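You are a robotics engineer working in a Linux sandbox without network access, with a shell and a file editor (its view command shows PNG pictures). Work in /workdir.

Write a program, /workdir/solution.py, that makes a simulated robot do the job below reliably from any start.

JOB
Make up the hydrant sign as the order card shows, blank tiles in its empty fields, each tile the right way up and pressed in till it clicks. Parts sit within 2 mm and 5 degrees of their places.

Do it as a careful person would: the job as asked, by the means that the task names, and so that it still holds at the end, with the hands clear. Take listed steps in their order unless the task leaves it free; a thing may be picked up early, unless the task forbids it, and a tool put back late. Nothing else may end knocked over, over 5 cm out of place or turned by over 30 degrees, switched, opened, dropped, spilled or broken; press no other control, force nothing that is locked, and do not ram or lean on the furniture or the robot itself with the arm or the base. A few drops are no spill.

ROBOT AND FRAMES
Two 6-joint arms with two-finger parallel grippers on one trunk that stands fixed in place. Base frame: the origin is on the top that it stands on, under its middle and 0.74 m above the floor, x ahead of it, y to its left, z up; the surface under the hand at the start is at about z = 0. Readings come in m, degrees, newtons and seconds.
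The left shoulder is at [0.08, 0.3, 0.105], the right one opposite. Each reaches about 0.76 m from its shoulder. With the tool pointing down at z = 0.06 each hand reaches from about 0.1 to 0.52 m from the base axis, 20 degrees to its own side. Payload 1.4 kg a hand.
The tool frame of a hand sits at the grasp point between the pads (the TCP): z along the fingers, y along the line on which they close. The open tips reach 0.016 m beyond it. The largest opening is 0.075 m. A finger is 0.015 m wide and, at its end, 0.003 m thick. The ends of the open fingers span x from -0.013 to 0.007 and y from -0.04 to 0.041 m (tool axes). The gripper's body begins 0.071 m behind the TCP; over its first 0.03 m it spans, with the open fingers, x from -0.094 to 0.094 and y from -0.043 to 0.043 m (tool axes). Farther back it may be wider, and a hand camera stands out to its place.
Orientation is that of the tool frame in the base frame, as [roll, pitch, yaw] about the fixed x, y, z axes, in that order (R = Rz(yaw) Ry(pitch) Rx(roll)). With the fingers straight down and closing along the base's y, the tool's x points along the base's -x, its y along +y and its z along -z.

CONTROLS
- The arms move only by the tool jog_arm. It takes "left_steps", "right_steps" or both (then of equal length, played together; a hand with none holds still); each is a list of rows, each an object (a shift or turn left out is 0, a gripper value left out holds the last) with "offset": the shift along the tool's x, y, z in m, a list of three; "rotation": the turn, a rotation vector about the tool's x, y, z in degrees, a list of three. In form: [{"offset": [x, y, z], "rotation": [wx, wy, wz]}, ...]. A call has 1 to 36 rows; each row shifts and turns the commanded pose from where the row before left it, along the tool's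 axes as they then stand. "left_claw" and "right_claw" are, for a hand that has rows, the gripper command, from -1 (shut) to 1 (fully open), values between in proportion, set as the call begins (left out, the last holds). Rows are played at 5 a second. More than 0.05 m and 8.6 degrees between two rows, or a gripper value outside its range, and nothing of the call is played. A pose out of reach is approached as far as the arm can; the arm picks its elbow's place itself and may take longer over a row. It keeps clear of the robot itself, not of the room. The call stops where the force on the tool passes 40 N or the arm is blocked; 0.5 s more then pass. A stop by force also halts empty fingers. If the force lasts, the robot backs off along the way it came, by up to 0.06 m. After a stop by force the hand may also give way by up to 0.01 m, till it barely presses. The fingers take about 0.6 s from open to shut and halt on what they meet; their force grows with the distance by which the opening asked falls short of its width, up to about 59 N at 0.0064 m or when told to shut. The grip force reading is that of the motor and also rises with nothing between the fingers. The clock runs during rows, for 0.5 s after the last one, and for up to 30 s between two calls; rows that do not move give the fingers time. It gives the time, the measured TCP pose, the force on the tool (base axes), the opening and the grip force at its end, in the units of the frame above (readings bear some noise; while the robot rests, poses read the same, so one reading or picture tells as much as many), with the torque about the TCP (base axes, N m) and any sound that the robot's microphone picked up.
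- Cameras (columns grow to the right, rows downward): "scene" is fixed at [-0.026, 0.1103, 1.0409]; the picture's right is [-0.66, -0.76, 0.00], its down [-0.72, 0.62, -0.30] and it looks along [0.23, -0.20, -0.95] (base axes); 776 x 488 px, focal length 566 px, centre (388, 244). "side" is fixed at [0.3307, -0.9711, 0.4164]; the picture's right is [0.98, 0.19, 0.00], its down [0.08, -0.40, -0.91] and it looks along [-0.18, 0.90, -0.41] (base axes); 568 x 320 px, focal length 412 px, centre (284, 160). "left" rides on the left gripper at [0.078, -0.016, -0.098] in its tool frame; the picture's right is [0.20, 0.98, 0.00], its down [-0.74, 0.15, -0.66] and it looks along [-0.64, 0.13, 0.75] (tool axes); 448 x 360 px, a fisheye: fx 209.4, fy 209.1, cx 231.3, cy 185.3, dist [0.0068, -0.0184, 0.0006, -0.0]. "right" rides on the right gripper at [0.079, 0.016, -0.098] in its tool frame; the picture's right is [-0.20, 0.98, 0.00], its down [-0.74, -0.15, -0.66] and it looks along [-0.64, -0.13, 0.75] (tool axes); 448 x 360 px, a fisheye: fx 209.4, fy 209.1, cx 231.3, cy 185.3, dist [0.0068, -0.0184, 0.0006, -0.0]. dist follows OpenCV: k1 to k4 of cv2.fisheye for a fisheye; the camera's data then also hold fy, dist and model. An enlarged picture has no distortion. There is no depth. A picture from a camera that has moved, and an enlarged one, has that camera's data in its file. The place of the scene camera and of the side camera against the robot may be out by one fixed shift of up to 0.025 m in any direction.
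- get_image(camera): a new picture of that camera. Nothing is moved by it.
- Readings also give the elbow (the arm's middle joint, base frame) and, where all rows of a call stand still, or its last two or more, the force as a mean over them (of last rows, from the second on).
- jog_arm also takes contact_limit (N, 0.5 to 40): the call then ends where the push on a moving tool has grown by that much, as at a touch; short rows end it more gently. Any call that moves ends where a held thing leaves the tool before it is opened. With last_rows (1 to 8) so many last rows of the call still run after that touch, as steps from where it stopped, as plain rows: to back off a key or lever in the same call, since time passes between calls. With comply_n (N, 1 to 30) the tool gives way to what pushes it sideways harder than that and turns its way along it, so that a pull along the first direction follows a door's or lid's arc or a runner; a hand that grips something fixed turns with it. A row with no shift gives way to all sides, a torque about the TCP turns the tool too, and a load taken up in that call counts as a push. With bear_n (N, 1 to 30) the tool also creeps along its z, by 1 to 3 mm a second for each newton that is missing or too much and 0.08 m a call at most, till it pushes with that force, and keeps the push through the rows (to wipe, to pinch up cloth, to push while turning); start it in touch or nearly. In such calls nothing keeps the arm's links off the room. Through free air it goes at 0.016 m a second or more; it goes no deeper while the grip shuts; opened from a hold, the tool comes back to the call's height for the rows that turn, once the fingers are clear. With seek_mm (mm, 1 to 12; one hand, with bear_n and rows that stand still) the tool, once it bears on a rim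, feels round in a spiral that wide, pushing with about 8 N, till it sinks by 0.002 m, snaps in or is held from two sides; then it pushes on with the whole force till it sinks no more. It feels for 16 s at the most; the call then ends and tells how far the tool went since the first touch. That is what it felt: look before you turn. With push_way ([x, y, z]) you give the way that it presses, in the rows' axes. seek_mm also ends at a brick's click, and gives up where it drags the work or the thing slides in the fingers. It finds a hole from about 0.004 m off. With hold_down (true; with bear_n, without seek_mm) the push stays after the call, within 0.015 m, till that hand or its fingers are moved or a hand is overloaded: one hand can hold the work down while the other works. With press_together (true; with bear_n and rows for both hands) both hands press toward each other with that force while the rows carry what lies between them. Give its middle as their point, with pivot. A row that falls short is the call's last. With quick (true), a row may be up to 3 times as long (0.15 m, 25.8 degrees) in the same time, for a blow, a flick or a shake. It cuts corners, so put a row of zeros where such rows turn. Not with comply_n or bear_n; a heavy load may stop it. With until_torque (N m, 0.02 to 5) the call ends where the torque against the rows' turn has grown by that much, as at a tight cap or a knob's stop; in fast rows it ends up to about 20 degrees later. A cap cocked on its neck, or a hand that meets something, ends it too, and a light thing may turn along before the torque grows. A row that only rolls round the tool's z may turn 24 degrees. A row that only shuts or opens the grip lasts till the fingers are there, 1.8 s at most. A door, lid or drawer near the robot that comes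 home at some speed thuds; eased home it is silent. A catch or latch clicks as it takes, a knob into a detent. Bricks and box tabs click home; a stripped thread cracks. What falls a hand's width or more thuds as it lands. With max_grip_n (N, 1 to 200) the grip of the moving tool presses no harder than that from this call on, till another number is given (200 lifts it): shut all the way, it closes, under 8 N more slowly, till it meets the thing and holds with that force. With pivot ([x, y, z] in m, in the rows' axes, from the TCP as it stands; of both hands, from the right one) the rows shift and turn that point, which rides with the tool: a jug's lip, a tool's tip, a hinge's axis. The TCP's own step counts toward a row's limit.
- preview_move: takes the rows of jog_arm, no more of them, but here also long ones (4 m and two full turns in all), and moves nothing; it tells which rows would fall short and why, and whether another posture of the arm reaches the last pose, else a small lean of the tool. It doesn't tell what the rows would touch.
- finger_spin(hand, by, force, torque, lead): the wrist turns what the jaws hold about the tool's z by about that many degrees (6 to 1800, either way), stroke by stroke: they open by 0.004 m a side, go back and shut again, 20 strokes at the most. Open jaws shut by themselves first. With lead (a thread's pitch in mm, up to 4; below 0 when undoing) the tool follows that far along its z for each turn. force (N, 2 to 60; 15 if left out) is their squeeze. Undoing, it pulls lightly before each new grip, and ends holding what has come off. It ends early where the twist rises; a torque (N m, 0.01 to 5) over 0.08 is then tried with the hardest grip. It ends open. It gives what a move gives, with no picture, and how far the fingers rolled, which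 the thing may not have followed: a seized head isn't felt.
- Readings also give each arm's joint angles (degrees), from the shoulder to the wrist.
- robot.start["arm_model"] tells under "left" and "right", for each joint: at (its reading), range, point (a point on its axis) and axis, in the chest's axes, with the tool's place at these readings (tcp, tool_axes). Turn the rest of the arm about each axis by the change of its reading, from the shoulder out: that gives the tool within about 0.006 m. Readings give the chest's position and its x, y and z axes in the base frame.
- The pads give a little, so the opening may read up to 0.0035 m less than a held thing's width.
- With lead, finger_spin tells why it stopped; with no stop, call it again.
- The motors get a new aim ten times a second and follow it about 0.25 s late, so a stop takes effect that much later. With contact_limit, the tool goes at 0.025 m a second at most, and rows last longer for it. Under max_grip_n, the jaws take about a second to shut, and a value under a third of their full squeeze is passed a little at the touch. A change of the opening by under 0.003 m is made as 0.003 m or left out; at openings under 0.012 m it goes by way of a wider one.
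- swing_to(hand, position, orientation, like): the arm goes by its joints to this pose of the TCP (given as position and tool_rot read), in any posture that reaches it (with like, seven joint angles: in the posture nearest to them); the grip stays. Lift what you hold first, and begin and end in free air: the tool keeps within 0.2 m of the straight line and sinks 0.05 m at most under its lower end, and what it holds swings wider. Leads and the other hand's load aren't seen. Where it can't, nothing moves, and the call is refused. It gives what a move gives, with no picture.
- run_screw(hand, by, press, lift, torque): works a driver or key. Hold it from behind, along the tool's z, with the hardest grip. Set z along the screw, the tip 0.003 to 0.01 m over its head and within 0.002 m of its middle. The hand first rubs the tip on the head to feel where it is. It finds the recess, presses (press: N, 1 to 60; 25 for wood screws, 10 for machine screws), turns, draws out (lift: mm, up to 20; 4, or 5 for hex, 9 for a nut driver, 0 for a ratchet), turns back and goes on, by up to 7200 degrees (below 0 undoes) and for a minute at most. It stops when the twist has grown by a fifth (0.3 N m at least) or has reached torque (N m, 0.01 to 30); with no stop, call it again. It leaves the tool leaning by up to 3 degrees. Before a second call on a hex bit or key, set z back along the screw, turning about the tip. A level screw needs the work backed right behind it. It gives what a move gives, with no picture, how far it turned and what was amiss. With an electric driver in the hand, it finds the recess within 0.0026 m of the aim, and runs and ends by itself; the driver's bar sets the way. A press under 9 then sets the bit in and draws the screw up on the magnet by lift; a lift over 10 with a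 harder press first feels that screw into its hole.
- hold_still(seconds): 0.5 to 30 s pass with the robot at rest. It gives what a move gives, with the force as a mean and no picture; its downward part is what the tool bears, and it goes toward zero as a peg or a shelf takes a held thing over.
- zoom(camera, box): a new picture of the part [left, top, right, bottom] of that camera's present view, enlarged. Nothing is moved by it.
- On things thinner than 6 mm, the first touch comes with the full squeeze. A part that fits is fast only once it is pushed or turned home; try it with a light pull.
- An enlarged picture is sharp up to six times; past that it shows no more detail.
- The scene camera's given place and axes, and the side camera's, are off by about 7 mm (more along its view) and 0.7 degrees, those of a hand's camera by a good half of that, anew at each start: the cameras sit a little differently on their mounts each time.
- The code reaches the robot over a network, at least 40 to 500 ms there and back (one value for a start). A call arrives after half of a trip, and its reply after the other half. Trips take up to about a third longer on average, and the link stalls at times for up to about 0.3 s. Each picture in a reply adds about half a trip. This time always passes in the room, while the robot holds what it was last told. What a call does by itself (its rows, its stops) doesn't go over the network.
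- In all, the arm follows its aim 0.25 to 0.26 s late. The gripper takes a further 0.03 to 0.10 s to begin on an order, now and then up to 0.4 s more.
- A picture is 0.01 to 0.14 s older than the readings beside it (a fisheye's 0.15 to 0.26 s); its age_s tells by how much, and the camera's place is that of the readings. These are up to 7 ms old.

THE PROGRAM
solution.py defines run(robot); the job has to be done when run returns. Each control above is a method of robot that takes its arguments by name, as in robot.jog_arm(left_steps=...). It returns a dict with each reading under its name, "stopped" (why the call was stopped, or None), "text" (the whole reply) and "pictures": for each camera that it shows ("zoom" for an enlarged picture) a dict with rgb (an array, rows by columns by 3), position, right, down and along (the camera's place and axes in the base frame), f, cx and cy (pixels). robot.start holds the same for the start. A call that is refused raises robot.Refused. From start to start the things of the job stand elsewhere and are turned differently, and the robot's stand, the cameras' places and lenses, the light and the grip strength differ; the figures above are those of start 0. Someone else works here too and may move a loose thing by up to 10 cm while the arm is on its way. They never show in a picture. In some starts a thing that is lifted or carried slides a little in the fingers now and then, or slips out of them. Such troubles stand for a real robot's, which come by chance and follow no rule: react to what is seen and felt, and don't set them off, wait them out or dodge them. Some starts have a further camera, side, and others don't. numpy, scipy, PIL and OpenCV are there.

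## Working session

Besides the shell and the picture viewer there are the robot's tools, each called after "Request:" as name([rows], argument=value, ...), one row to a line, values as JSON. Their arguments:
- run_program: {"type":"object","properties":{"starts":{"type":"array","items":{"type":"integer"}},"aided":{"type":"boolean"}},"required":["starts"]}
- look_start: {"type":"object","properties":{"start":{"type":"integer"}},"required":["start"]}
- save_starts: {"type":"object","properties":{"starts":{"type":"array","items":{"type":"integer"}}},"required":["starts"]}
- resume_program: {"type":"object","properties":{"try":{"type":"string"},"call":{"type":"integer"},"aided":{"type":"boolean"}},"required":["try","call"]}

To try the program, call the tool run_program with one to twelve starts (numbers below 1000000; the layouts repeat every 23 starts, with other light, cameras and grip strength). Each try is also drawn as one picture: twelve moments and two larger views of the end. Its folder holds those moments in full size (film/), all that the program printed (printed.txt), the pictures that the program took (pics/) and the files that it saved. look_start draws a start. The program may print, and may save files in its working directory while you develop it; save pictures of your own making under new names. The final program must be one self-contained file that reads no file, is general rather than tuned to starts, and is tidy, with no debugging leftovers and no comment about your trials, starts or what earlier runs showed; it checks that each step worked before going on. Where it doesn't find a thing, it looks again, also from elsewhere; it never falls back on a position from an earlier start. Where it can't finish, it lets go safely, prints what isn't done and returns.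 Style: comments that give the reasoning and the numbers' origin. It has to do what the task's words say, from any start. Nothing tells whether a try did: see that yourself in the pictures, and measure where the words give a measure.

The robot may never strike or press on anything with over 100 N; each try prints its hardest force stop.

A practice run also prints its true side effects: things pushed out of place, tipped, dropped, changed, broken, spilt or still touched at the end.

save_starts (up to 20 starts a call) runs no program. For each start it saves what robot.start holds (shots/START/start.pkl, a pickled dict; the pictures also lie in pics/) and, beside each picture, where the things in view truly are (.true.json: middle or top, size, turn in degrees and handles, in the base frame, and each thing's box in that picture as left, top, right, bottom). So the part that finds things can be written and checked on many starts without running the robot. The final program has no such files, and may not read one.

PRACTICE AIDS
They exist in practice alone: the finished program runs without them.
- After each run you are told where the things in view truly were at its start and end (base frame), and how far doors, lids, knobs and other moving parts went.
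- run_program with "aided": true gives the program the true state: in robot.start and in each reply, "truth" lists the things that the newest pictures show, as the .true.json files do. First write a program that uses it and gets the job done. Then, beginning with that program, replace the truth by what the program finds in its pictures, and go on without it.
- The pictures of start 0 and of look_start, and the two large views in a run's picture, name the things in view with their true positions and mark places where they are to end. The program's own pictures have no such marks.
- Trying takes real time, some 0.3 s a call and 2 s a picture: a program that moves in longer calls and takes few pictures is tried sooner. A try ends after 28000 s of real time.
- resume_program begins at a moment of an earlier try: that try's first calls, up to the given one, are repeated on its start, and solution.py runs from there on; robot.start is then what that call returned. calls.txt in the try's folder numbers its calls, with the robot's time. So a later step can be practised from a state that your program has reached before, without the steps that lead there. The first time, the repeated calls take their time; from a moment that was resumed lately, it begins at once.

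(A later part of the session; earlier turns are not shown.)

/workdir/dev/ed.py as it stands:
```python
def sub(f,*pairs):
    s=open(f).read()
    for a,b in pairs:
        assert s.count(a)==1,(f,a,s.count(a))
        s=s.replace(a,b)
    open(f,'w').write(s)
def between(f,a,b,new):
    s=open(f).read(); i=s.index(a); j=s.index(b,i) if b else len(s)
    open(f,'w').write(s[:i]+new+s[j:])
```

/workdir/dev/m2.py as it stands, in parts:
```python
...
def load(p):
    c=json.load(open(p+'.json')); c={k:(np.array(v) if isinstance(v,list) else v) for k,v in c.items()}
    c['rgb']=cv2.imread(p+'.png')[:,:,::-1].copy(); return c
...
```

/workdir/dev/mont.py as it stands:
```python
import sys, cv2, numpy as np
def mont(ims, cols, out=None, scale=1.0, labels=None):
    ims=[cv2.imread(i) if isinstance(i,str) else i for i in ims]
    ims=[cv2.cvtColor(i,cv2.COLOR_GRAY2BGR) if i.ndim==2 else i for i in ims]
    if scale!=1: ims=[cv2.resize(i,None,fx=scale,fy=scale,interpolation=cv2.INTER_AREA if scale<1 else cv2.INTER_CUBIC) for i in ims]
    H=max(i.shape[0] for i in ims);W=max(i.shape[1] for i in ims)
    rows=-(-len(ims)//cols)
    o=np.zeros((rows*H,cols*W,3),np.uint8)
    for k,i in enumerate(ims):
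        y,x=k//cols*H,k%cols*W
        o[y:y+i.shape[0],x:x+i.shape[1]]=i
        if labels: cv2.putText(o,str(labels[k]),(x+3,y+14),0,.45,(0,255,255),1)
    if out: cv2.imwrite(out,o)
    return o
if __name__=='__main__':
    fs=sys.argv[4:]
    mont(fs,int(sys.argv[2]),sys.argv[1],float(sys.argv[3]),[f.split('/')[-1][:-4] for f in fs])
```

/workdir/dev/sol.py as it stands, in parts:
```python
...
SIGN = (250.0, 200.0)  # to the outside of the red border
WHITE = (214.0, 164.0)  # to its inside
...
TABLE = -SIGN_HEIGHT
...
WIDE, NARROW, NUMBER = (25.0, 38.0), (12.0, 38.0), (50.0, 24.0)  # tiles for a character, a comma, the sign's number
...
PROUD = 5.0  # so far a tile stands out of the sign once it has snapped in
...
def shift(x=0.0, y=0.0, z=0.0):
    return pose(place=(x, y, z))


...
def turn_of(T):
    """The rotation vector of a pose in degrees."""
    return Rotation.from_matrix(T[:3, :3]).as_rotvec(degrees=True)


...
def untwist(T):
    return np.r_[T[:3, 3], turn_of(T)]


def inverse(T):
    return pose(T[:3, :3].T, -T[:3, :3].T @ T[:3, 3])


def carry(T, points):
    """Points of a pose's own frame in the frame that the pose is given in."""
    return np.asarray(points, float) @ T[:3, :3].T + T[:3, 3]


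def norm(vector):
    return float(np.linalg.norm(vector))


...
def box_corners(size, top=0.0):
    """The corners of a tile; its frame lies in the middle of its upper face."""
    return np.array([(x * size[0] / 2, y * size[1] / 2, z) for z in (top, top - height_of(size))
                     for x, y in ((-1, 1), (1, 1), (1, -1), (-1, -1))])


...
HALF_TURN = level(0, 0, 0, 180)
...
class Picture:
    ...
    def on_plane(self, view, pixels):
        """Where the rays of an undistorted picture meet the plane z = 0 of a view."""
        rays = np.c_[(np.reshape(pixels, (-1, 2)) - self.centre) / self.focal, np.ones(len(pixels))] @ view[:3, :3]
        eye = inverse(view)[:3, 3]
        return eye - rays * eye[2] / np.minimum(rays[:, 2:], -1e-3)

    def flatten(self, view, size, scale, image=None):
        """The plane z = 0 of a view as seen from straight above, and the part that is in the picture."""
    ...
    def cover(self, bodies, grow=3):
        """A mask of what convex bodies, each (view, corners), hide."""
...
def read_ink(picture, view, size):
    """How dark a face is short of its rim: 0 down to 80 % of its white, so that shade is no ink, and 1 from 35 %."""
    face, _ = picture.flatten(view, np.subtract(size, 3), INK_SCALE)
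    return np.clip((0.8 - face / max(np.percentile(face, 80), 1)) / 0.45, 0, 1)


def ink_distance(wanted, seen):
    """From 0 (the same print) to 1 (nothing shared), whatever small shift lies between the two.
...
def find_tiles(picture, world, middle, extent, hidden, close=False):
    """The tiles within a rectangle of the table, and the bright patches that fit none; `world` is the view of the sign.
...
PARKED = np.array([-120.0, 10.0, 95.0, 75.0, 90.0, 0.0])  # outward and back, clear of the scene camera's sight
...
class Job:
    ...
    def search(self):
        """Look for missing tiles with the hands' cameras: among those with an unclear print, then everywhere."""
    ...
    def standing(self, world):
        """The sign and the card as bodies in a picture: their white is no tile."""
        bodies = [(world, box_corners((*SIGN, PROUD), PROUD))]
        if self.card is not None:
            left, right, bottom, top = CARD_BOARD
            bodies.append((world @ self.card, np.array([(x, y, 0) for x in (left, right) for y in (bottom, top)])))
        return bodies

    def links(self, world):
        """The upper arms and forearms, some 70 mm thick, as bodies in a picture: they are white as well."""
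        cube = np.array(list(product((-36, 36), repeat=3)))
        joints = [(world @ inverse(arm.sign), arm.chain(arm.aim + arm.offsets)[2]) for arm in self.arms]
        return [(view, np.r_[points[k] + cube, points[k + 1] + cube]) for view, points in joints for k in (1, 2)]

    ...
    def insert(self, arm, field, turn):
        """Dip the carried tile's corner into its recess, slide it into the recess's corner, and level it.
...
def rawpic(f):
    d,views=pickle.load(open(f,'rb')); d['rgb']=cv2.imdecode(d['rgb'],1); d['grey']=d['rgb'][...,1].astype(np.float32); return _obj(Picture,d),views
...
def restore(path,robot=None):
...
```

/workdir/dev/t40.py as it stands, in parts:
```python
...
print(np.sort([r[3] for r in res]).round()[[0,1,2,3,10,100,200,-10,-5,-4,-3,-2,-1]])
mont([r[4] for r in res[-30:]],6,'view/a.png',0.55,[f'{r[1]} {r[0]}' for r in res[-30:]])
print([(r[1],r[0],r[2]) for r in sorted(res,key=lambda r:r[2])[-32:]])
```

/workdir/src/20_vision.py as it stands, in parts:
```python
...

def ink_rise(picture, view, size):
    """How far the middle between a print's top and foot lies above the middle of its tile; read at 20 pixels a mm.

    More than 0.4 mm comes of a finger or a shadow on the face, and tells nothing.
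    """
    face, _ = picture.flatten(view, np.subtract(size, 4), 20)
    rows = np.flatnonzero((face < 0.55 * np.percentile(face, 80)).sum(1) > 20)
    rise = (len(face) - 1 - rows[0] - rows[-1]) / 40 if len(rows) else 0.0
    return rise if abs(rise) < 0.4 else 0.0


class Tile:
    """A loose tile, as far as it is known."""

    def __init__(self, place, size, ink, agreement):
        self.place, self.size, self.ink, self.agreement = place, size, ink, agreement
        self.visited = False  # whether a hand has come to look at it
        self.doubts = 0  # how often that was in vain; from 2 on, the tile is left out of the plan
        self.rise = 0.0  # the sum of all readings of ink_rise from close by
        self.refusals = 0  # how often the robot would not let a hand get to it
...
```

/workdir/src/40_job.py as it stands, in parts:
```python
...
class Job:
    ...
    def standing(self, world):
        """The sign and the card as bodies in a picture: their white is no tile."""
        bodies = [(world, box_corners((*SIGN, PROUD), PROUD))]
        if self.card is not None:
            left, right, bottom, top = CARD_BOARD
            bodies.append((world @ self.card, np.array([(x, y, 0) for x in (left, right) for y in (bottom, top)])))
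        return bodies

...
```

```bash
cd /workdir; grep -vE "creep|nearmoved" runs/037_start111/out.txt | sed -n '/^\[700 996s\] PLAN/,/^\[736 /p' | cut -c1-330; ls runs/037_start111/o07[0-3]*; python3 dev/mont.py view/m.jpg 3 0.9 runs/037_start111/o0708* runs/037_start111/o071[0-9]_near* runs/037_start111/o0735_stray.jpg runs/037_start111/o0855_stray.jpg
```

```text
[700 996s] PLAN right (12.0, 38.0) [   8.13 -178.04   -7.3    -0.      0.    105.64] 180 [  0.   0. 180.] (11, 0)
[702 1003s] refused
[702 1003s] PLAN right (12.0, 38.0) [   8.13 -178.04   -7.3    -0.      0.    105.64] 90 [ 0.  0. 90.] [-117.74 -174.4    -7.3     0.      0.      0.  ]
[703 1003s] refused
[703 1003s] PLAN right (12.0, 38.0) [   8.13 -178.04   -7.3    -0.      0.    105.64] 270 [ -0.  -0. -90.] [-117.74 -174.4    -7.3     0.      0.      0.  ]
[708 1012s] seen 1.0 [ 0.13 -0.29  0.01  0.01  0.    0.25] (12.0, 38.0) rise 0.0
[709 1012s] too near
[709 1012s] PLAN right (12.0, 38.0) [   8.37 -177.83   -7.3     0.      0.    105.9 ] 270 [-11.77 -11.77 -89.44] [-117.74 -174.4    -7.3     0.      0.      0.  ]
[714 1017s] seen 1.0 [-0.52 -0.86 -0.98 -0.    0.    0.15] (12.0, 38.0) rise 0.0
[719 1022s] near 0.0 0.96 place [   9.43 -177.93   -6.49   -0.      0.04  105.97] off [-0.28  1.46 -1.55 -0.27  0.02  0.39]
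[722 1028s]    * jog_arm {'stopped': 'stopped in row 10 (right hand): the held thing left the tool; the commanded pose is now the measured one', 'stopped in row 10 (right hand)': 'the held thing left the tool; the commanded pose is now the measured one'}
[722 1028s] SHORT time_s: 1028.1
left_position: [-0.0772, 0.5377, 0.1195]
left_tool_rot: [180.0, 0.1, -60.0]
left_wrist_force: [0.1, 0.4, -0.9]
left_torque: [0.01, 0.03, 0.01]
left_width: 0.033
left_grip_force: 0.2
left_joint angles: [-119.9, 10.1, 0.0, 94.9, 75.0, 90.0, 0.0]
left_elbow: [0.027, 0.357, 0.365]
right_position: [0.1811, -0.1669, 0.061]
right_tool_rot: [176.9, -13.5, -107.5]
right_wrist_force: [-0.1, -
[723 1029s] TROUBLE <run_path>.Trouble: the right arm was stopped on its way
[723 1029s] checkpoint trouble
[734 1037s] survey [((9.0, 50.0, 24.0), array([-211., -273.]), np.float64(0.35))]
[735 1037s] strays 0.76 0.75
[735 1037s] STRAY 0.76 [ -56.32 -110.9    -7.3     0.      0.     94.41] {11}
[821 1155s] INSPECT right (25.0, 38.0) [-248.9    74.49   -7.3     0.      0.     25.  ]
[825 1166s] seen 1.0 [ 1.59  1.73  4.09  0.   -0.02 -0.64] (25.0, 38.0) rise 0.0
[830 1175s] INSPECT left (25.0, 38.0) [-342.71  100.13   -7.3     0.     -0.    172.02]
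[834 1182s] seen 1.0 [ 1.4   5.24 -5.11  0.01  0.03 -0.13] (25.0, 38.0) rise 0.0
[839 1191s] INSPECT right (25.0, 38.0) [189.59 -78.03  -7.3    0.     0.     0.95]
[843 1200s] seen 1.0 [-0.43 -0.81  0.32 -0.    0.01  0.32] (25.0, 38.0) rise 0.0
[843 1200s] TROUBLE <run_path>.Trouble: no tile for an open field is in reach
[843 1200s] checkpoint trouble
[854 1210s] survey [((12.0, 38.0), array([-219., -272.]), np.float64(0.38))]
[855 1210s] strays 0.74 0.75
[855 1210s] STRAY 0.74 [ -56.96 -116.57   -7.3     0.      0.     71.02] {11}
[941 1328s] INSPECT right (25.0, 38.0) [-248.88   74.49   -7.3     0.      0.     25.05]
[945 1338s] seen 1.0 [ 1.48  1.72  4.08  0.   -0.02 -0.67] (25.0, 38.0) rise 0.0
[950 1348s] INSPECT left (25.0, 38.0) [-342.71  100.06   -7.3     0.     -0.    172.04]
[954 1355s] seen 1.0 [ 1.49  5.24 -5.06  0.01  0.03 -0.17] (25.0, 38.0) rise 0.0
[959 1364s] INSPECT right (25.0, 38.0) [189.62 -78.15  -7.3    0.     0.     1.09]
[963 1373s] seen 1.0 [-0.41 -0.69  0.36 -0.    0.01  0.17] (25.0, 38.0) rise 0.0
[963 1373s] TROUBLE <run_path>.Trouble: no tile for an open field is in reach
[963 1373s] checkpoint trouble
[974 1383s] survey [((12.0, 38.0), array([-219., -273.]), np.float64(0.4))]
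[975 1383s] strays 0.74 0.75
[975 1383s] STRAY 0.74 [ -56.97 -116.56   -7.3     0.      0.     71.04] {11}
[1061 1501s] INSPECT right (25.0, 38.0) [-248.88   74.48   -7.3     0.      0.     25.03]
[1065 1512s] seen 1.0 [ 1.81  1.55  4.01  0.   -0.02 -0.67] (25.0, 38.0) rise 0.0
[1070 1521s] INSPECT left (25.0, 38.0) [-342.72  100.12   -7.3     0.     -0.    171.96]
[1074 1528s] seen 1.0 [ 1.76  5.24 -4.79  0.01  0.03 -0.04] (25.0, 38.0) rise 0.0
[1079 1536s] INSPECT right (25.0, 38.0) [189.61 -78.14  -7.3    0.     0.     1.07]
[1083 1546s] seen 1.0 [-0.41 -0.66  0.13 -0.    0.01  0.21] (25.0, 38.0) rise 0.0
[1083 1546s] TROUBLE <run_path>.Trouble: no tile for an open field is in reach
[1083 1546s] checkpoint trouble
[1094 1556s] survey [((9.0, 38.0, 25.0), array([-207., -274.]), np.float64(0.35))]
[1095 1556s] strays 0.73 0.75
[1095 1556s] STRAY 0.73 [ -56.98 -116.56   -7.3     0.      0.     71.  ] {11}
[1181 1674s] INSPECT right (25.0, 38.0) [-248.88   74.48   -7.3     0.      0.     25.  ]
[1185 1684s] seen 1.0 [ 1.55  1.86  4.    0.   -0.02 -0.67] (25.0, 38.0) rise 0.0
[1190 1694s] INSPECT left (25.0, 38.0) [-342.72  100.04   -7.3     0.     -0.    172.09]
[1194 1701s] seen 1.0 [ 2.    4.95 -5.17  0.01  0.03 -0.12] (25.0, 38.0) rise 0.0
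[1199 1710s] INSPECT right (25.0, 38.0) [189.61 -78.07  -7.3    0.     0.     1.03]
[1203 1719s] seen 1.0 [ 0.01 -1.15  0.32 -0.    0.01  0.08] (25.0, 38.0) rise 0.0
[1203 1719s] TROUBLE <run_path>.Trouble: no tile for an open field is in reach
[1203 1719s] checkpoint trouble
[1214 1729s] survey [((12.0, 38.0), array([-217., -273.]), np.float64(0.35))]
[1215 1729s] strays 0.73 0.75
[1215 1729s] STRAY 0.73 [ -56.96 -116.57   -7.3     0.      0.     71.01] {11}
[1301 1848s] INSPECT right (25.0, 38.0) [-248.88   74.49   -7.3     0.      0.     25.01]
[1305 1858s] seen 1.0 [ 1.46  1.7   4.11  0.   -0.02 -0.62] (25.0, 38.0) rise 0.0
[1310 1867s] INSPECT left (25.0, 38.0) [-342.71  100.14   -7.3     0.     -0.    171.95]
[1314 1874s] seen 1.0 [ 1.32  5.45 -5.05  0.01  0.03 -0.07] (25.0, 38.0) rise 0.0
[1319 1883s] INSPECT right (25.0, 38.0) [189.62 -78.15  -7.3    0.     0.     1.08]
[1323 1893s] seen 1.0 [-0.37 -0.75  0.11 -0.    0.01  0.18] (25.0, 38.0) rise 0.0
[1323 1893s] TROUBLE <run_path>.Trouble: no tile for an open field is in reach
[1323 1893s] checkpoint trouble
[1323 1893s] Error Traceback (most recent call last):
  File "solution.py", line 2057, in run
    job.make_up()
    ~~~~~~~~~~~^^
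  File "solution.py", line 2013, in make_up
    raise Trouble("no tile for an open field is in reach")
<run_path>.Trouble: no tile for an open field is in reach

[1327 1903s] final 0 0.01
[1327 1903s] final 1 0.01
[1327 1903s] final 2 0.01
[1327 1903s] final 3 0.01
[1327 1903s] final 4 0.03
[1327 1903s] final 5 0.01
[1327 1903s] final 6 0.01
[1327 1903s] final 7 0.01
[1327 1903s] final 8 0.01
[1327 1903s] final 13 0.0
[1327 1903s] final 14 0.01
[1327 1903s] final 15 0.02
[1327 1903s] final 16 0.01
[1327 1903s] FILLED 13
[1327 1903s] real 1730.67 cpu 154.92
runs/037_start111/o0700_survey.jpg
runs/037_start111/o0708_tiles.jpg
runs/037_start111/o0714_tiles.jpg
runs/037_start111/o0719_near.jpg
runs/037_start111/o0727_survey.jpg
runs/037_start111/o0728_survey.jpg
runs/037_start111/o0729_survey.jpg
runs/037_start111/o0730_survey.jpg
runs/037_start111/o0731_survey.jpg
runs/037_start111/o0732_survey.jpg
runs/037_start111/o0733_survey.jpg
runs/037_start111/o0734_survey.jpg
runs/037_start111/o0735_glance.jpg
runs/037_start111/o0735_stray.jpg
```

View /workdir/view/m.jpg

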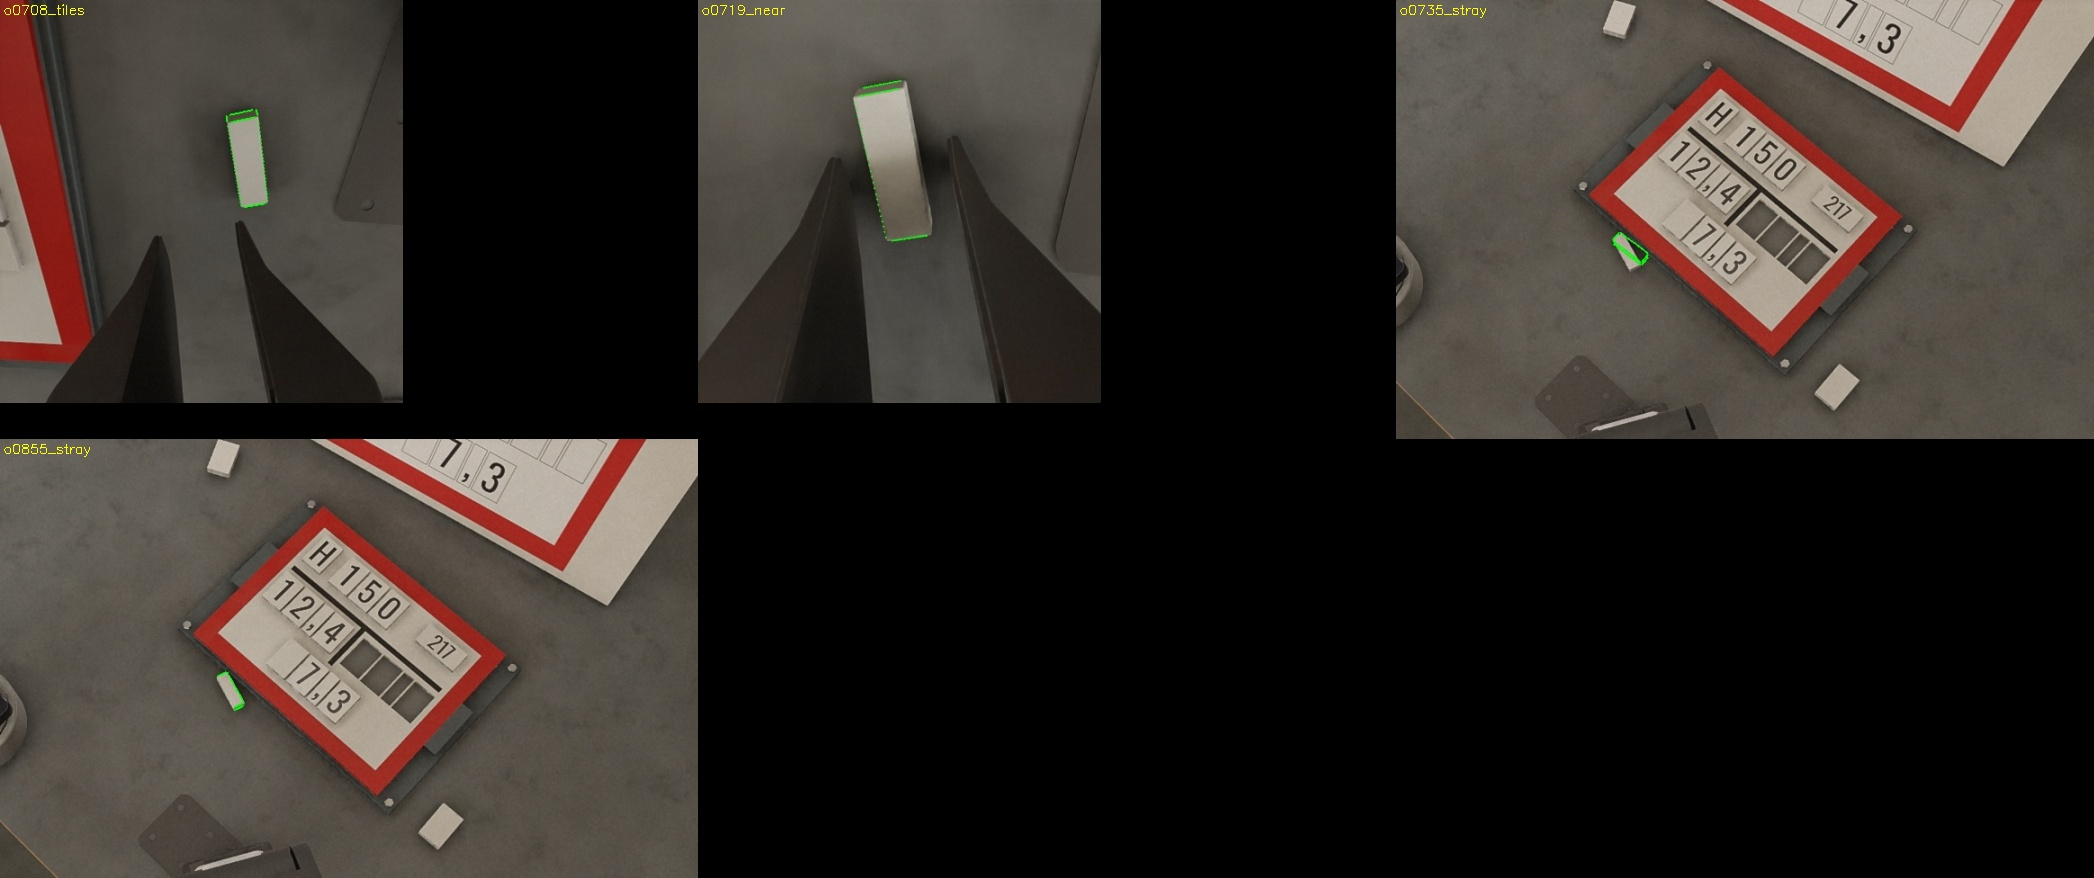

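```bash
cd /workdir; sed -n '/^def find_tiles/,$p' src/20_vision.py; sed -n '/^class Picture/,/^def edge/p' src/20_vision.py | grep -n "def cover" -A22
```

```text
def find_tiles(picture, world, middle, extent, hidden, close=False):
    """The tiles within a rectangle of the table, and the bright patches that fit none; `world` is the view of the sign.

    Only from close by does a tile's size tell its height, and may a finger hide some of it.
    """
    ground = level(*middle[:2], TABLE + THICK)
    flat, inside = picture.flatten(world @ ground, extent, 1)
    inside &= picture.flatten(world @ ground, extent, 1, hidden)[0] == 0
    if inside.sum() < 3000:
        return [], []
    # Tiles are about 1.7 times as bright as the table; opening wipes out all that is as small as they.
    table = cv2.morphologyEx(cv2.medianBlur(flat.astype(np.uint8), 15), cv2.MORPH_CLOSE, np.ones((9, 9)))
    table = np.maximum(cv2.morphologyEx(table, cv2.MORPH_OPEN, np.ones((55, 55))), 0.8 * np.median(flat[inside]))
    bright = binary_fill_holes((flat > 1.33 * table) & inside).astype(np.float32)
    bright = cv2.resize(bright, None, fx=0.5, fy=0.5, interpolation=cv2.INTER_AREA)
    eye = inverse(world @ ground)[:3, 3]
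    rows, columns = np.indices(bright.shape)
    match = cache(lambda *sizes: match_tiles(bright, sizes, eye))

    def fit(near, least, *sizes):
        """The tile that fits best within a mask, or None if no whole one with the least score is there."""
        score, shape, shapes = match(*sizes)
        row, column = np.unravel_index((score * near).argmax(), score.shape)
        size, yaw = shapes[shape[row, column]]
        top = np.array([2 * column - extent[0] / 2, extent[1] / 2 - 2 * row, 0])
        guess = ground @ level(*top + (eye - top) * (height_of(size) - THICK) / eye[2], yaw)
        corners = carry(guess, box_corners(np.add(size, 8)))
        pixels = picture.pixels(world, corners).astype(int)
        if (score[row, column] <= least or not picture.holds(pixels).all()
                or rectangle_distance(corners - ground[:3, 3], extent).max() > 0
                or not close and hidden[pixels[:, 1], pixels[:, 0]].any()):
            return None  # cut by a border, a wide tile looks like a narrow one
        view, agreement = fit_tile(picture, world @ guess, size, ON_TABLE if close else ALONG_TABLE, hidden)
        place, colour = inverse(world) @ view, picture.flatten(view, size, 1, picture.rgb)[0].mean((0, 1))
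        if colour.min() < 0.55 * colour.max():
            return None  # more colour than any lamp gives to white: something on the floor
        if size in EDGEWISE:  # rare, so it has to fit clearly better, and at its own height: an arm errs by 7 mm
            agreement -= 0.1 + 0.02 * max(abs(place[2, 3] - TABLE - height_of(size)) - 7, 0)
        return Tile(place, size, read_ink(picture, view, size), agreement)

    tiles, patches, score = [], [], match(WIDE, NARROW, NUMBER)[0].copy()
    while score.max() > 0.5:
        row, column = np.unravel_index(score.argmax(), score.shape)
        near = (np.hypot(rows - row, columns - column) <= 8) & (score > 0)
        # Half of a flat tile may have the edges of a standing one, but not its score.
        as_good = max(score.max() - 0.15, 0.5)
        score[near] = 0
        tile = fit(near, 0.5, WIDE, NARROW, NUMBER)
        if tile is None or any(other.covers(tile.place) for other in tiles):
            continue
        if tile.agreement < 0.9:
            rivals = [tile] + [fit(near, as_good, size) for size in EDGEWISE]
            tile = max(filter(None, rivals), key=lambda rival: rival.agreement)
        (tiles if tile.agreement > 0.7 else patches).append(tile)  # one side in four may be lost in shade
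    return tiles, patches


def resting(x, y, yaw, size, heights):
    """The pose of a tile that lies on uneven ground: its middle is as low as that allows."""
    under = np.array(list(product(*(np.linspace(1.5 - side / 2, side / 2 - 1.5, int(side)) for side in size[:2]), [0])))
    ground = heights(carry(level(x, y, 0, yaw), under))
    *slopes, height = linprog((0, 0, 1), -(under + (0, 0, 1)), -ground, bounds=[(-0.8, 0.8)] * 2 + [(None, None)]).x
    tilt = turn_by(np.degrees(np.arctan((slopes[1], -slopes[0], 0))))
    return level(x, y, height + height_of(size) / tilt[2, 2], yaw) @ pose(tilt)


def find_stray(before, picture, world, size, heights):
    """A tile that has come to lie on the holder since an earlier picture, and how much of its outline is new."""
    scale, extent, ground = 1.5, np.add(HOLDER, 80), shift(z=THICK)
    old, new = (cv2.GaussianBlur(np.log(shot.flatten(world @ ground, extent, scale)[0] + 20), (0, 0), 1.0)
                for shot in (before, picture))
    slopes = [np.dstack(np.gradient(image))[..., ::-1] * (scale, -scale) for image in (new, new - old)]
    corners, scores = box_corners(size)[:4], []
    for yaw in range(0, 180, 4):
        turn, score = level(0, 0, 0, yaw), 0
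        ends = (carry(turn, corners)[:, :2] * (scale, -scale) + 50).round().astype(int).tolist()
        for axis in (0, 1):
            kernel = np.zeros((101, 101), np.float32)
            for side in (1 - axis, 3 - axis):
                cv2.line(kernel, ends[side], ends[(side + 1) % 4], 1)
            # White on white, an outline steps by some 3 % a mm; more than that is no further proof.
            fresh = np.clip(np.minimum(*(np.abs(slope @ turn[:2, axis]) for slope in slopes)) / 0.03 - 0.2, 0, 1)
            kernel /= 2 * kernel.sum()
            score = score + cv2.filter2D(fresh.astype(np.float32), -1, kernel, borderType=cv2.BORDER_CONSTANT)
        scores.append(score)
    margin = round(25 * scale)  # farther out, a tile lies on the table
    scores = np.array(scores)[:, margin:-margin, margin:-margin]
    step, row, column = np.unravel_index(scores.argmax(), scores.shape)
    right, down = (np.array([column, row]) + margin + 0.5) / scale - extent / 2
    place = ground @ level(right, -down, 0, 4 * step)
    eye = inverse(world)[:3, 3]
    for last in (False, False, True):
        # Its height follows from what lies under it, and its place from where that height meets the ray.
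        height = resting(*place[:2, 3], yaw_of(place), size, heights)[2, 3]
        x, y, _ = eye + (place[:3, 3] - eye) * (height - eye[2]) / (place[2, 3] - eye[2])
        place = resting(x, y, yaw_of(place), size, heights)
        if not last:
            place = inverse(world) @ fit_tile(picture, world @ place, size, ALONG_TABLE, None, False)[0]
    return Tile(place, size, read_ink(picture, world @ place, size), float(scores.max()))
53:    def cover(self, bodies, grow=3):
54-        """A mask of what convex bodies, each (view, corners), hide."""
55-        mask = np.zeros(self.grey.shape, np.uint8)
56-        for view, corners in bodies:
57-            if carry(view, corners)[:, 2].min() > 5:
58-                cv2.fillConvexPoly(mask, cv2.convexHull(self.pixels(view, corners).round().astype(np.int32)), 1)
59-        return cv2.dilate(mask, np.ones((2 * grow + 1,) * 2, np.uint8))
60-
61-
62-def edge(start, end, bright, signed=1, count=None):
```

```bash
cd /workdir; ls runs/037_start112/r08[67]*; cat > /tmp/x.py <<'EOF'
import sys,glob; sys.path.insert(0,'dev')
from sol import *
ims=[]
for f in ['r0866_tiles']+[g[18:-4] for g in sorted(glob.glob('runs/037_start112/r08[67]*near*'))]:
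    pic,vs=rawpic(f'runs/037_start112/{f}.pkl')
    v=min(vs,key=lambda v:norm(v[:2,3]/v[2,3]))
    face,_=pic.flatten(v,np.subtract(WIDE,4),20)
    rows=np.flatnonzero((face < 0.55 * np.percentile(face, 80)).sum(1) > 20); print(f,(len(face) - 1 - rows[0] - rows[-1]) / 40, rows[0],rows[-1],len(face))
    ims.append(cv2.resize(pic.flatten(v,np.add(WIDE,8),20)[0],None,fx=.5,fy=.5).astype(np.uint8))
cv2.imwrite('view/a.png',np.hstack(ims))
EOF
python3 /tmp/x.py
```

```text
runs/037_start112/r0866_tiles.pkl
runs/037_start112/r0869_near.pkl
runs/037_start112/r0872_held.pkl
runs/037_start112/r0876_held.pkl
runs/037_start112/r0876_locate.pkl
runs/037_start112/r0878_locate.pkl
r0866_tiles 0.0 63 616 680
r0869_near -1.5 60 679 680
```

View /workdir/view/a.png

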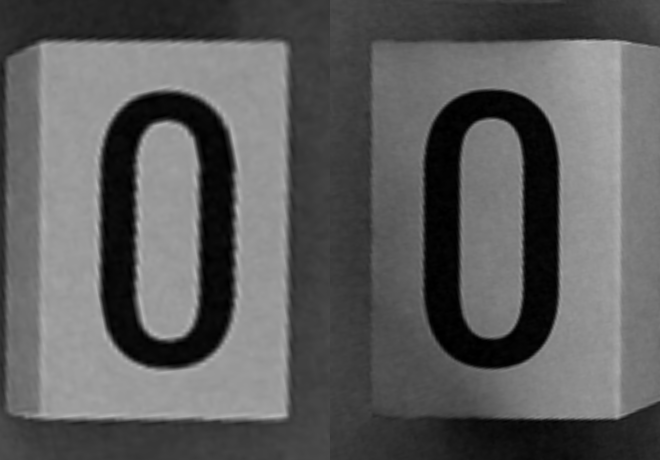

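```bash
cd /workdir; cat > dev/t45.py <<'EOF'
from sol import *
import glob,re,os
if not os.path.exists('/tmp/faces.pkl'):
  D=[]
  for d in sorted(glob.glob('runs/02[68]_*')+glob.glob('runs/03[4567]_*')):
    L=open(d+'/out.txt').read().splitlines(); row=[]; cur=None
    for l in L+['[9999 0s] PLAN x']:
        m=re.match(r'\[(\d+) \d+s\] (\w+)',l)
        if not m: continue
        n,k=int(m[1]),m[2]
        if k=='PLAN':
            if cur and cur['near'] and cur.get('flat'): row.append(cur)
            g=re.search(r'\((\d+), (\d+)\)$',l)
            cur=dict(f=int(g[1]),turn=int(g[2]),near=[],seen=None,arm=l.split()[3]) if g and int(g[1]) in (0,3) else None
        elif cur and k=='near': cur['near'].append(n)
        elif cur and k=='flat': cur['flat']=1
        elif cur and k=='seen': cur['n']=n
    for c in row:
        sg=1 if c['turn']==0 else -1
        if (c['f'],d[5:]) in((0,'036_start104'),(0,'028_start58'),(3,'037_start112')): sg=-sg
        pic,views=rawpic(f"{d}/r{c['near'][-1]:04d}_near.pkl"); ink=read_ink(pic,views[0],WIDE)
        p2,vs=rawpic(f"{d}/r{c['n']:04d}_tiles.pkl")
        best=min(vs,key=lambda v:ink_distance(ink,read_ink(p2,v,WIDE)))
        v=min((best,best@HALF_TURN),key=lambda v:np.abs(turn_of(inverse(views[0])@v)).max())
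        h=np.eye(4) if sg>0 else HALF_TURN
        for kind,p,w in(('near',pic,views[0]@h),('seen',p2,v@h)):
            D.append((d[5:],c['f'],kind,c['arm'],inverse(w)[:3,3],p.flatten(w,np.add(WIDE,8),20)[0]))
  pickle.dump(D,open('/tmp/faces.pkl','wb'))
D=pickle.load(open('/tmp/faces.pkl','rb'))
def inner(F): return F[120:-120,120:-120]
def old(F):
    face=inner(F); rows=np.flatnonzero((face < 0.55 * np.percentile(face, 80)).sum(1) > 20); return (len(face) - 1 - rows[0] - rows[-1]) / 40
def inkof(F,lo=0.75,w=0.4):
    face=inner(F); white=cv2.morphologyEx(cv2.blur(face,(11,11)),cv2.MORPH_CLOSE,np.ones((121,121)))
    return np.clip((lo-face/white)/w,0,1)
def cen(F):
    ink=inkof(F); y=(len(ink)-1)/2-np.arange(len(ink)); return ink.sum(1)@y/ink.sum()/20
def cen2(F):
    ink=inkof(F,0.65,0.1); y=(len(ink)-1)/2-np.arange(len(ink)); return ink.sum(1)@y/ink.sum()/20
def ext(F):
    ink=inkof(F); ink=np.sort(ink,axis=1)[:,-40:].mean(1); y=(len(ink)-1)/2-np.arange(len(ink)); ink=np.minimum(ink/np.median(ink),1); return ink@y/ink.sum()/20
def ext2(F):
    ink=(inkof(F)>0.4).sum(1); ink=np.minimum(ink/60,1); y=(len(ink)-1)/2-np.arange(len(ink)); return ink@y/ink.sum()/20
def rim(F):
    p=np.log(F[:,180:-180]).mean(1); g=np.gradient(gaussian_filter1d(p,2)); y=(len(p)-1)/2-np.arange(len(p))
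    a=np.maximum(g[60:100],0)**2; b=np.maximum(-g[-100:-60],0)**2
    return (a@y[60:100]/a.sum()+b@y[-100:-60]/b.sum())/40
fs=[old,cen,cen2,ext,ext2,rim,lambda F:ext2(F)-rim(F)]
V=np.array([[f(d[5]) for f in fs] for d in D])*100
for f in (0,3):
    for kind in('near','seen'):
        m=np.array([d[1]==f and d[2]==kind for d in D]); v=V[m]
        print(f,kind,len(v),'med',np.median(v,0),'sd',v.std(0),'min',v.min(0))
    s=V[[d[1]==f and d[2]=='near' for d in D]]+V[[d[1]==f and d[2]=='seen' for d in D]]
    print('  sum mean',s.mean(0),'sd',s.std(0),'min',s.min(0))
for d,v in zip(D,V):
    if v[4]<2 : print(d[:4],d[4].round(),v)
EOF
rm -f /tmp/faces.pkl; python3 dev/t45.py 2>&1 | tail -30
```

```text
/workdir/dev/t45.py:45: RuntimeWarning: divide by zero encountered in log
  p=np.log(F[:,180:-180]).mean(1); g=np.gradient(gaussian_filter1d(p,2)); y=(len(p)-1)/2-np.arange(len(p))
numpy/lib/_function_base_impl.py:1305: RuntimeWarning: invalid value encountered in subtract
  out[tuple(slice1)] = (f[tuple(slice4)] - f[tuple(slice2)]) / (2. * ax_dx)
0 near 40 med [ 7.5  13.41 13.54  8.98  8.35   nan   nan] sd [32.65  3.06  3.05  2.92  2.82   nan   nan] min [-140.      8.19    8.39    2.74    2.96     nan     nan]
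0 seen 40 med [15.   17.79 17.79 13.56 13.48 -4.55 16.42] sd [ 9.34 18.04 11.25 14.94  8.79  7.7   5.49] min [  2.5    5.91   7.     3.99   2.88 -14.69   1.74]
  sum mean [21.44 31.7  30.84 23.24 21.91   nan   nan] sd [33.79 19.44 12.93 16.14 10.3    nan   nan] min [-122.5    15.56   16.28    8.01    7.92     nan     nan]
3 near 39 med [ 2.5   2.3   2.67  4.69  4.67 -5.65 10.73] sd [34.4   2.21  2.18  2.14  2.17  3.51  4.31] min [-152.5    -3.49   -3.2    -1.96   -2.    -16.17    1.56]
3 seen 39 med [ 7.5   5.41  5.95  7.12  7.54 -4.62 12.47] sd [2.47 1.91 1.86 2.06 2.08 3.67 4.29] min [  0.     0.66   0.82   1.04   1.   -18.14   0.64]
  sum mean [  3.65   7.87   8.66  11.92  12.59 -11.18  23.77] sd [35.69  3.32  3.24  3.51  3.46  6.52  7.41] min [-150.     -0.42    0.27    3.33    3.37  -33.49    9.82]
('037_start110', 3, 'near', 'right') [ 82. -22. 109.] [ -2.5   -3.49  -3.2   -1.96  -2.   -15.34  13.34]
('037_start112', 3, 'seen', 'left') [ 77.  10. 151.] [0.   0.66 0.82 1.04 1.   0.36 0.64]
```

```bash
cd /workdir; python3 - <<'EOF'
import sys; sys.path.insert(0,'dev')
from ed import *
between('src/20_vision.py','def ink_rise(picture, view, size):','class Tile:','''def ink_rise(picture, view, size):
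    """How far the middle between a print's top and foot lies above the middle of its tile; read at 20 pixels a mm.

    Ink is much darker than the face within 3 mm round it, which a shadow is not. A row counts in full with one
    stroke's width of ink, 3 mm. A result over 0.4 mm comes of a finger on the face, and tells nothing.
    """
    face, _ = picture.flatten(view, np.subtract(size, 4), 20)
    white = cv2.morphologyEx(cv2.blur(face, (11, 11)), cv2.MORPH_CLOSE, np.ones((121, 121)))
    rows = np.minimum((face < 0.6 * white).sum(1), 60)
    rise = ((len(rows) - 1) / 2 - np.arange(len(rows))) @ rows / max(rows.sum(), 1) / 20
    return float(rise) if abs(rise) < 0.4 else 0.0


''')
sub('src/40_job.py',
('''        """The sign and the card as bodies in a picture: their white is no tile."""
        bodies = [(world, box_corners((*SIGN, PROUD), PROUD))]
''','''        """The white of the sign, with 6 mm for errors, and the card as bodies in a picture: they are no tiles."""
        bodies = [(world, box_corners((*np.add(WHITE, 12), PROUD), PROUD))]
'''))
EOF
python3 dev/build.py lib; cat dev/t33.py | head -40; grep -n "standing" src/*.py | cut -c1-160
```

```text
# new find_tiles against recorded survey / close pictures
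from sol import *
from sol import _obj
import glob,sys,time,re
from multiprocessing import Pool
def one(d):
    out=[]
    cps=sorted(glob.glob(d+'/c*_prep.pkl'))
    job,_=restore(cps[0]); n0=int(cps[0].split('/c')[-1][:4])
    for a in job.arms: a.aim=PARKED.copy()
    fs=sorted(glob.glob(d+'/r*_survey.pkl'))[:int(sys.argv[2])]
    T=[];P=[];old=0;t=time.time()
    for f in fs:
        p,views=rawpic(f); old+=len(views)
        g=p.on_plane(job.scene_view@shift(z=TABLE),[(0,0),(p.width,0),(p.width,p.height),(0,p.height)])
        reach=carry(job.base,[(0,-750,0),(620,750,0)])
        low=np.maximum(g[:,:2].min(0),reach[:,:2].min(0)); high=np.minimum(g[:,:2].max(0),reach[:,:2].max(0))
        t_,p_=find_tiles(p,job.scene_view,(low+high)/2,2*((high-low)//2),p.cover(job.standing(job.scene_view)+job.links(job.scene_view)))
        T+=[(f[-15:-11],x) for x in t_];P+=[(f[-15:-11],x) for x in p_]
    fm=lambda L:' '.join('%s:%s(%.0f,%.0f)%.2f'%(n,'x'.join('%d'%s for s in x.size),*carry(inverse(job.base),x.place[:3,3])[:2],x.agreement) for n,x in L)
    return '%s %d pics %.1fs old %d new %d | edge %s | patches %s'%(d[5:],len(fs),time.time()-t,old,len(T),fm([x for x in T if x[1].size in EDGEWISE]),fm([x for x in P if all(x[1].distance(y[1])>12 for y in T)]))
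if __name__=='__main__':
    with Pool(2) as pool:
        for r in pool.map(one,[d for d in sorted(glob.glob(sys.argv[1])) if glob.glob(d+'/c*_prep.pkl')]): print(r[:420])
src/00_head.py:36:EDGEWISE = {(THICK, max(size), min(size)): size for size in (WIDE, NARROW, NUMBER)}  # tiles standing on a long side
src/20_vision.py:410:        # Half of a flat tile may have the edges of a standing one, but not its score.
src/40_job.py:343:                                        picture.cover(self.standing(self.scene_view) + self.links(self.scene_view)))
src/40_job.py:382:                hidden = picture.cover(arm.fingers() + self.standing(world), 4)
src/40_job.py:388:    def standing(self, world):
src/50_handle.py:8:        hidden = picture.cover(arm.fingers() + self.standing(world), 4)
```

```bash
cd /workdir; python3 - <<'EOF'
import sys; sys.path.insert(0,'dev')
from ed import *
sub('src/40_job.py',
('''    def standing(self, world):
        """The white of the sign, with 6 mm for errors, and the card as bodies in a picture: they are no tiles."""
        bodies = [(world, box_corners((*np.add(WHITE, 12), PROUD), PROUD))]
''','''    def standing(self, world, sign=np.add(WHITE, 12)):
        """The sign and the card as bodies in a picture: their white is no tile.

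        From afar only the sign's white counts, and 6 mm round it, or a tile beside the holder would seem cut off.
        """
        bodies = [(world, box_corners((*sign, PROUD), PROUD))]
'''))
sub('src/50_handle.py',("self.standing(world), 4)","self.standing(world, SIGN), 4)"))
EOF
python3 dev/build.py lib; python3 dev/t33.py 'runs/03[67]*' 9 | cut -c1-260; cat > /tmp/x.py <<'EOF'
import sys,glob; sys.path.insert(0,'dev')
from sol import *
job,_=restore('runs/037_start111/c0843_trouble.pkl')
for a in job.arms: a.aim=PARKED.copy()
for f in sorted(glob.glob('runs/037_start111/r08[45]*_survey.pkl')):
    p,views=rawpic(f)
    g=p.on_plane(job.scene_view@shift(z=TABLE),[(0,0),(p.width,0),(p.width,p.height),(0,p.height)])
    reach=carry(job.base,[(0,-750,0),(620,750,0)])
    low=np.maximum(g[:,:2].min(0),reach[:,:2].min(0)); high=np.minimum(g[:,:2].max(0),reach[:,:2].max(0))
    t_,p_=find_tiles(p,job.scene_view,(low+high)/2,2*((high-low)//2),p.cover(job.standing(job.scene_view)+job.links(job.scene_view)))
    print(f[-16:],[(t.size,untwist(t.place)[[0,1,5]].round(),round(t.agreement,2)) for t in t_+p_])
EOF
python3 /tmp/x.py
```

```text
036_start101 9 pics 4.6s old 26 new 26 | edge  | patches 0108:9x38x25(113,391)0.32
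036_start102 8 pics 4.2s old 23 new 23 | edge  | patches 
036_start103 9 pics 4.2s old 28 new 28 | edge  | patches 
036_start104 9 pics 3.5s old 29 new 28 | edge  | patches 
036_start105 9 pics 4.1s old 21 new 21 | edge  | patches 0107:12x38(47,-15)0.56 0108:12x38(49,-6)0.50 0108:12x38(48,11)0.54
036_start67 9 pics 4.3s old 32 new 32 | edge  | patches 
037_start104 8 pics 3.1s old 28 new 29 | edge  | patches 
037_start106 9 pics 3.9s old 20 new 20 | edge  | patches 0111:25x38(299,333)0.68 0111:25x38(288,281)0.69
037_start107 9 pics 4.1s old 25 new 25 | edge  | patches 0123:12x38(40,4)0.19 0123:12x38(36,21)0.21 0123:9x38x12(42,-14)0.26
037_start108 9 pics 3.4s old 26 new 25 | edge  | patches 
037_start109 9 pics 4.1s old 34 new 34 | edge  | patches 0130:12x38(77,175)0.27 0130:12x38(42,188)0.00 0131:25x38(47,179)0.25 0133:12x38(77,176)0.25 0134:25x38(42,181)0.09 0134:12x38(66,126)0.31
037_start110 9 pics 3.7s old 28 new 28 | edge  | patches 
037_start111 9 pics 5.8s old 24 new 23 | edge  | patches 0113:12x38(51,-2)0.36
037_start112 8 pics 3.8s old 22 new 22 | edge  | patches 
037_start113 9 pics 3.7s old 33 new 33 | edge 0142:9x38x12(190,281)0.87 | patches 
037_start114 9 pics 4.4s old 23 new 23 | edge  | patches 0109:9x38x25(35,-16)0.36
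037_start115 9 pics 4.0s old 31 new 31 | edge  | patches 
037_start67 9 pics 3.8s old 32 new 32 | edge  | patches 
r0847_survey.pkl []
r0848_survey.pkl []
r0849_survey.pkl [((25.0, 38.0), array([-249.,   74.,   25.]), np.float64(1.0)), ((25.0, 38.0), array([-343.,  100.,  172.]), np.float64(1.0))]
r0850_survey.pkl [((12.0, 38.0), array([ -57., -117.,   71.]), np.float64(1.0)), ((25.0, 38.0), array([190., -78.,   1.]), np.float64(1.0)), ((9.0, 50.0, 24.0), array([-214., -273.,   76.]), np.float64(0.38))]
r0851_survey.pkl []
r0852_survey.pkl []
r0853_survey.pkl []
r0854_survey.pkl []
```

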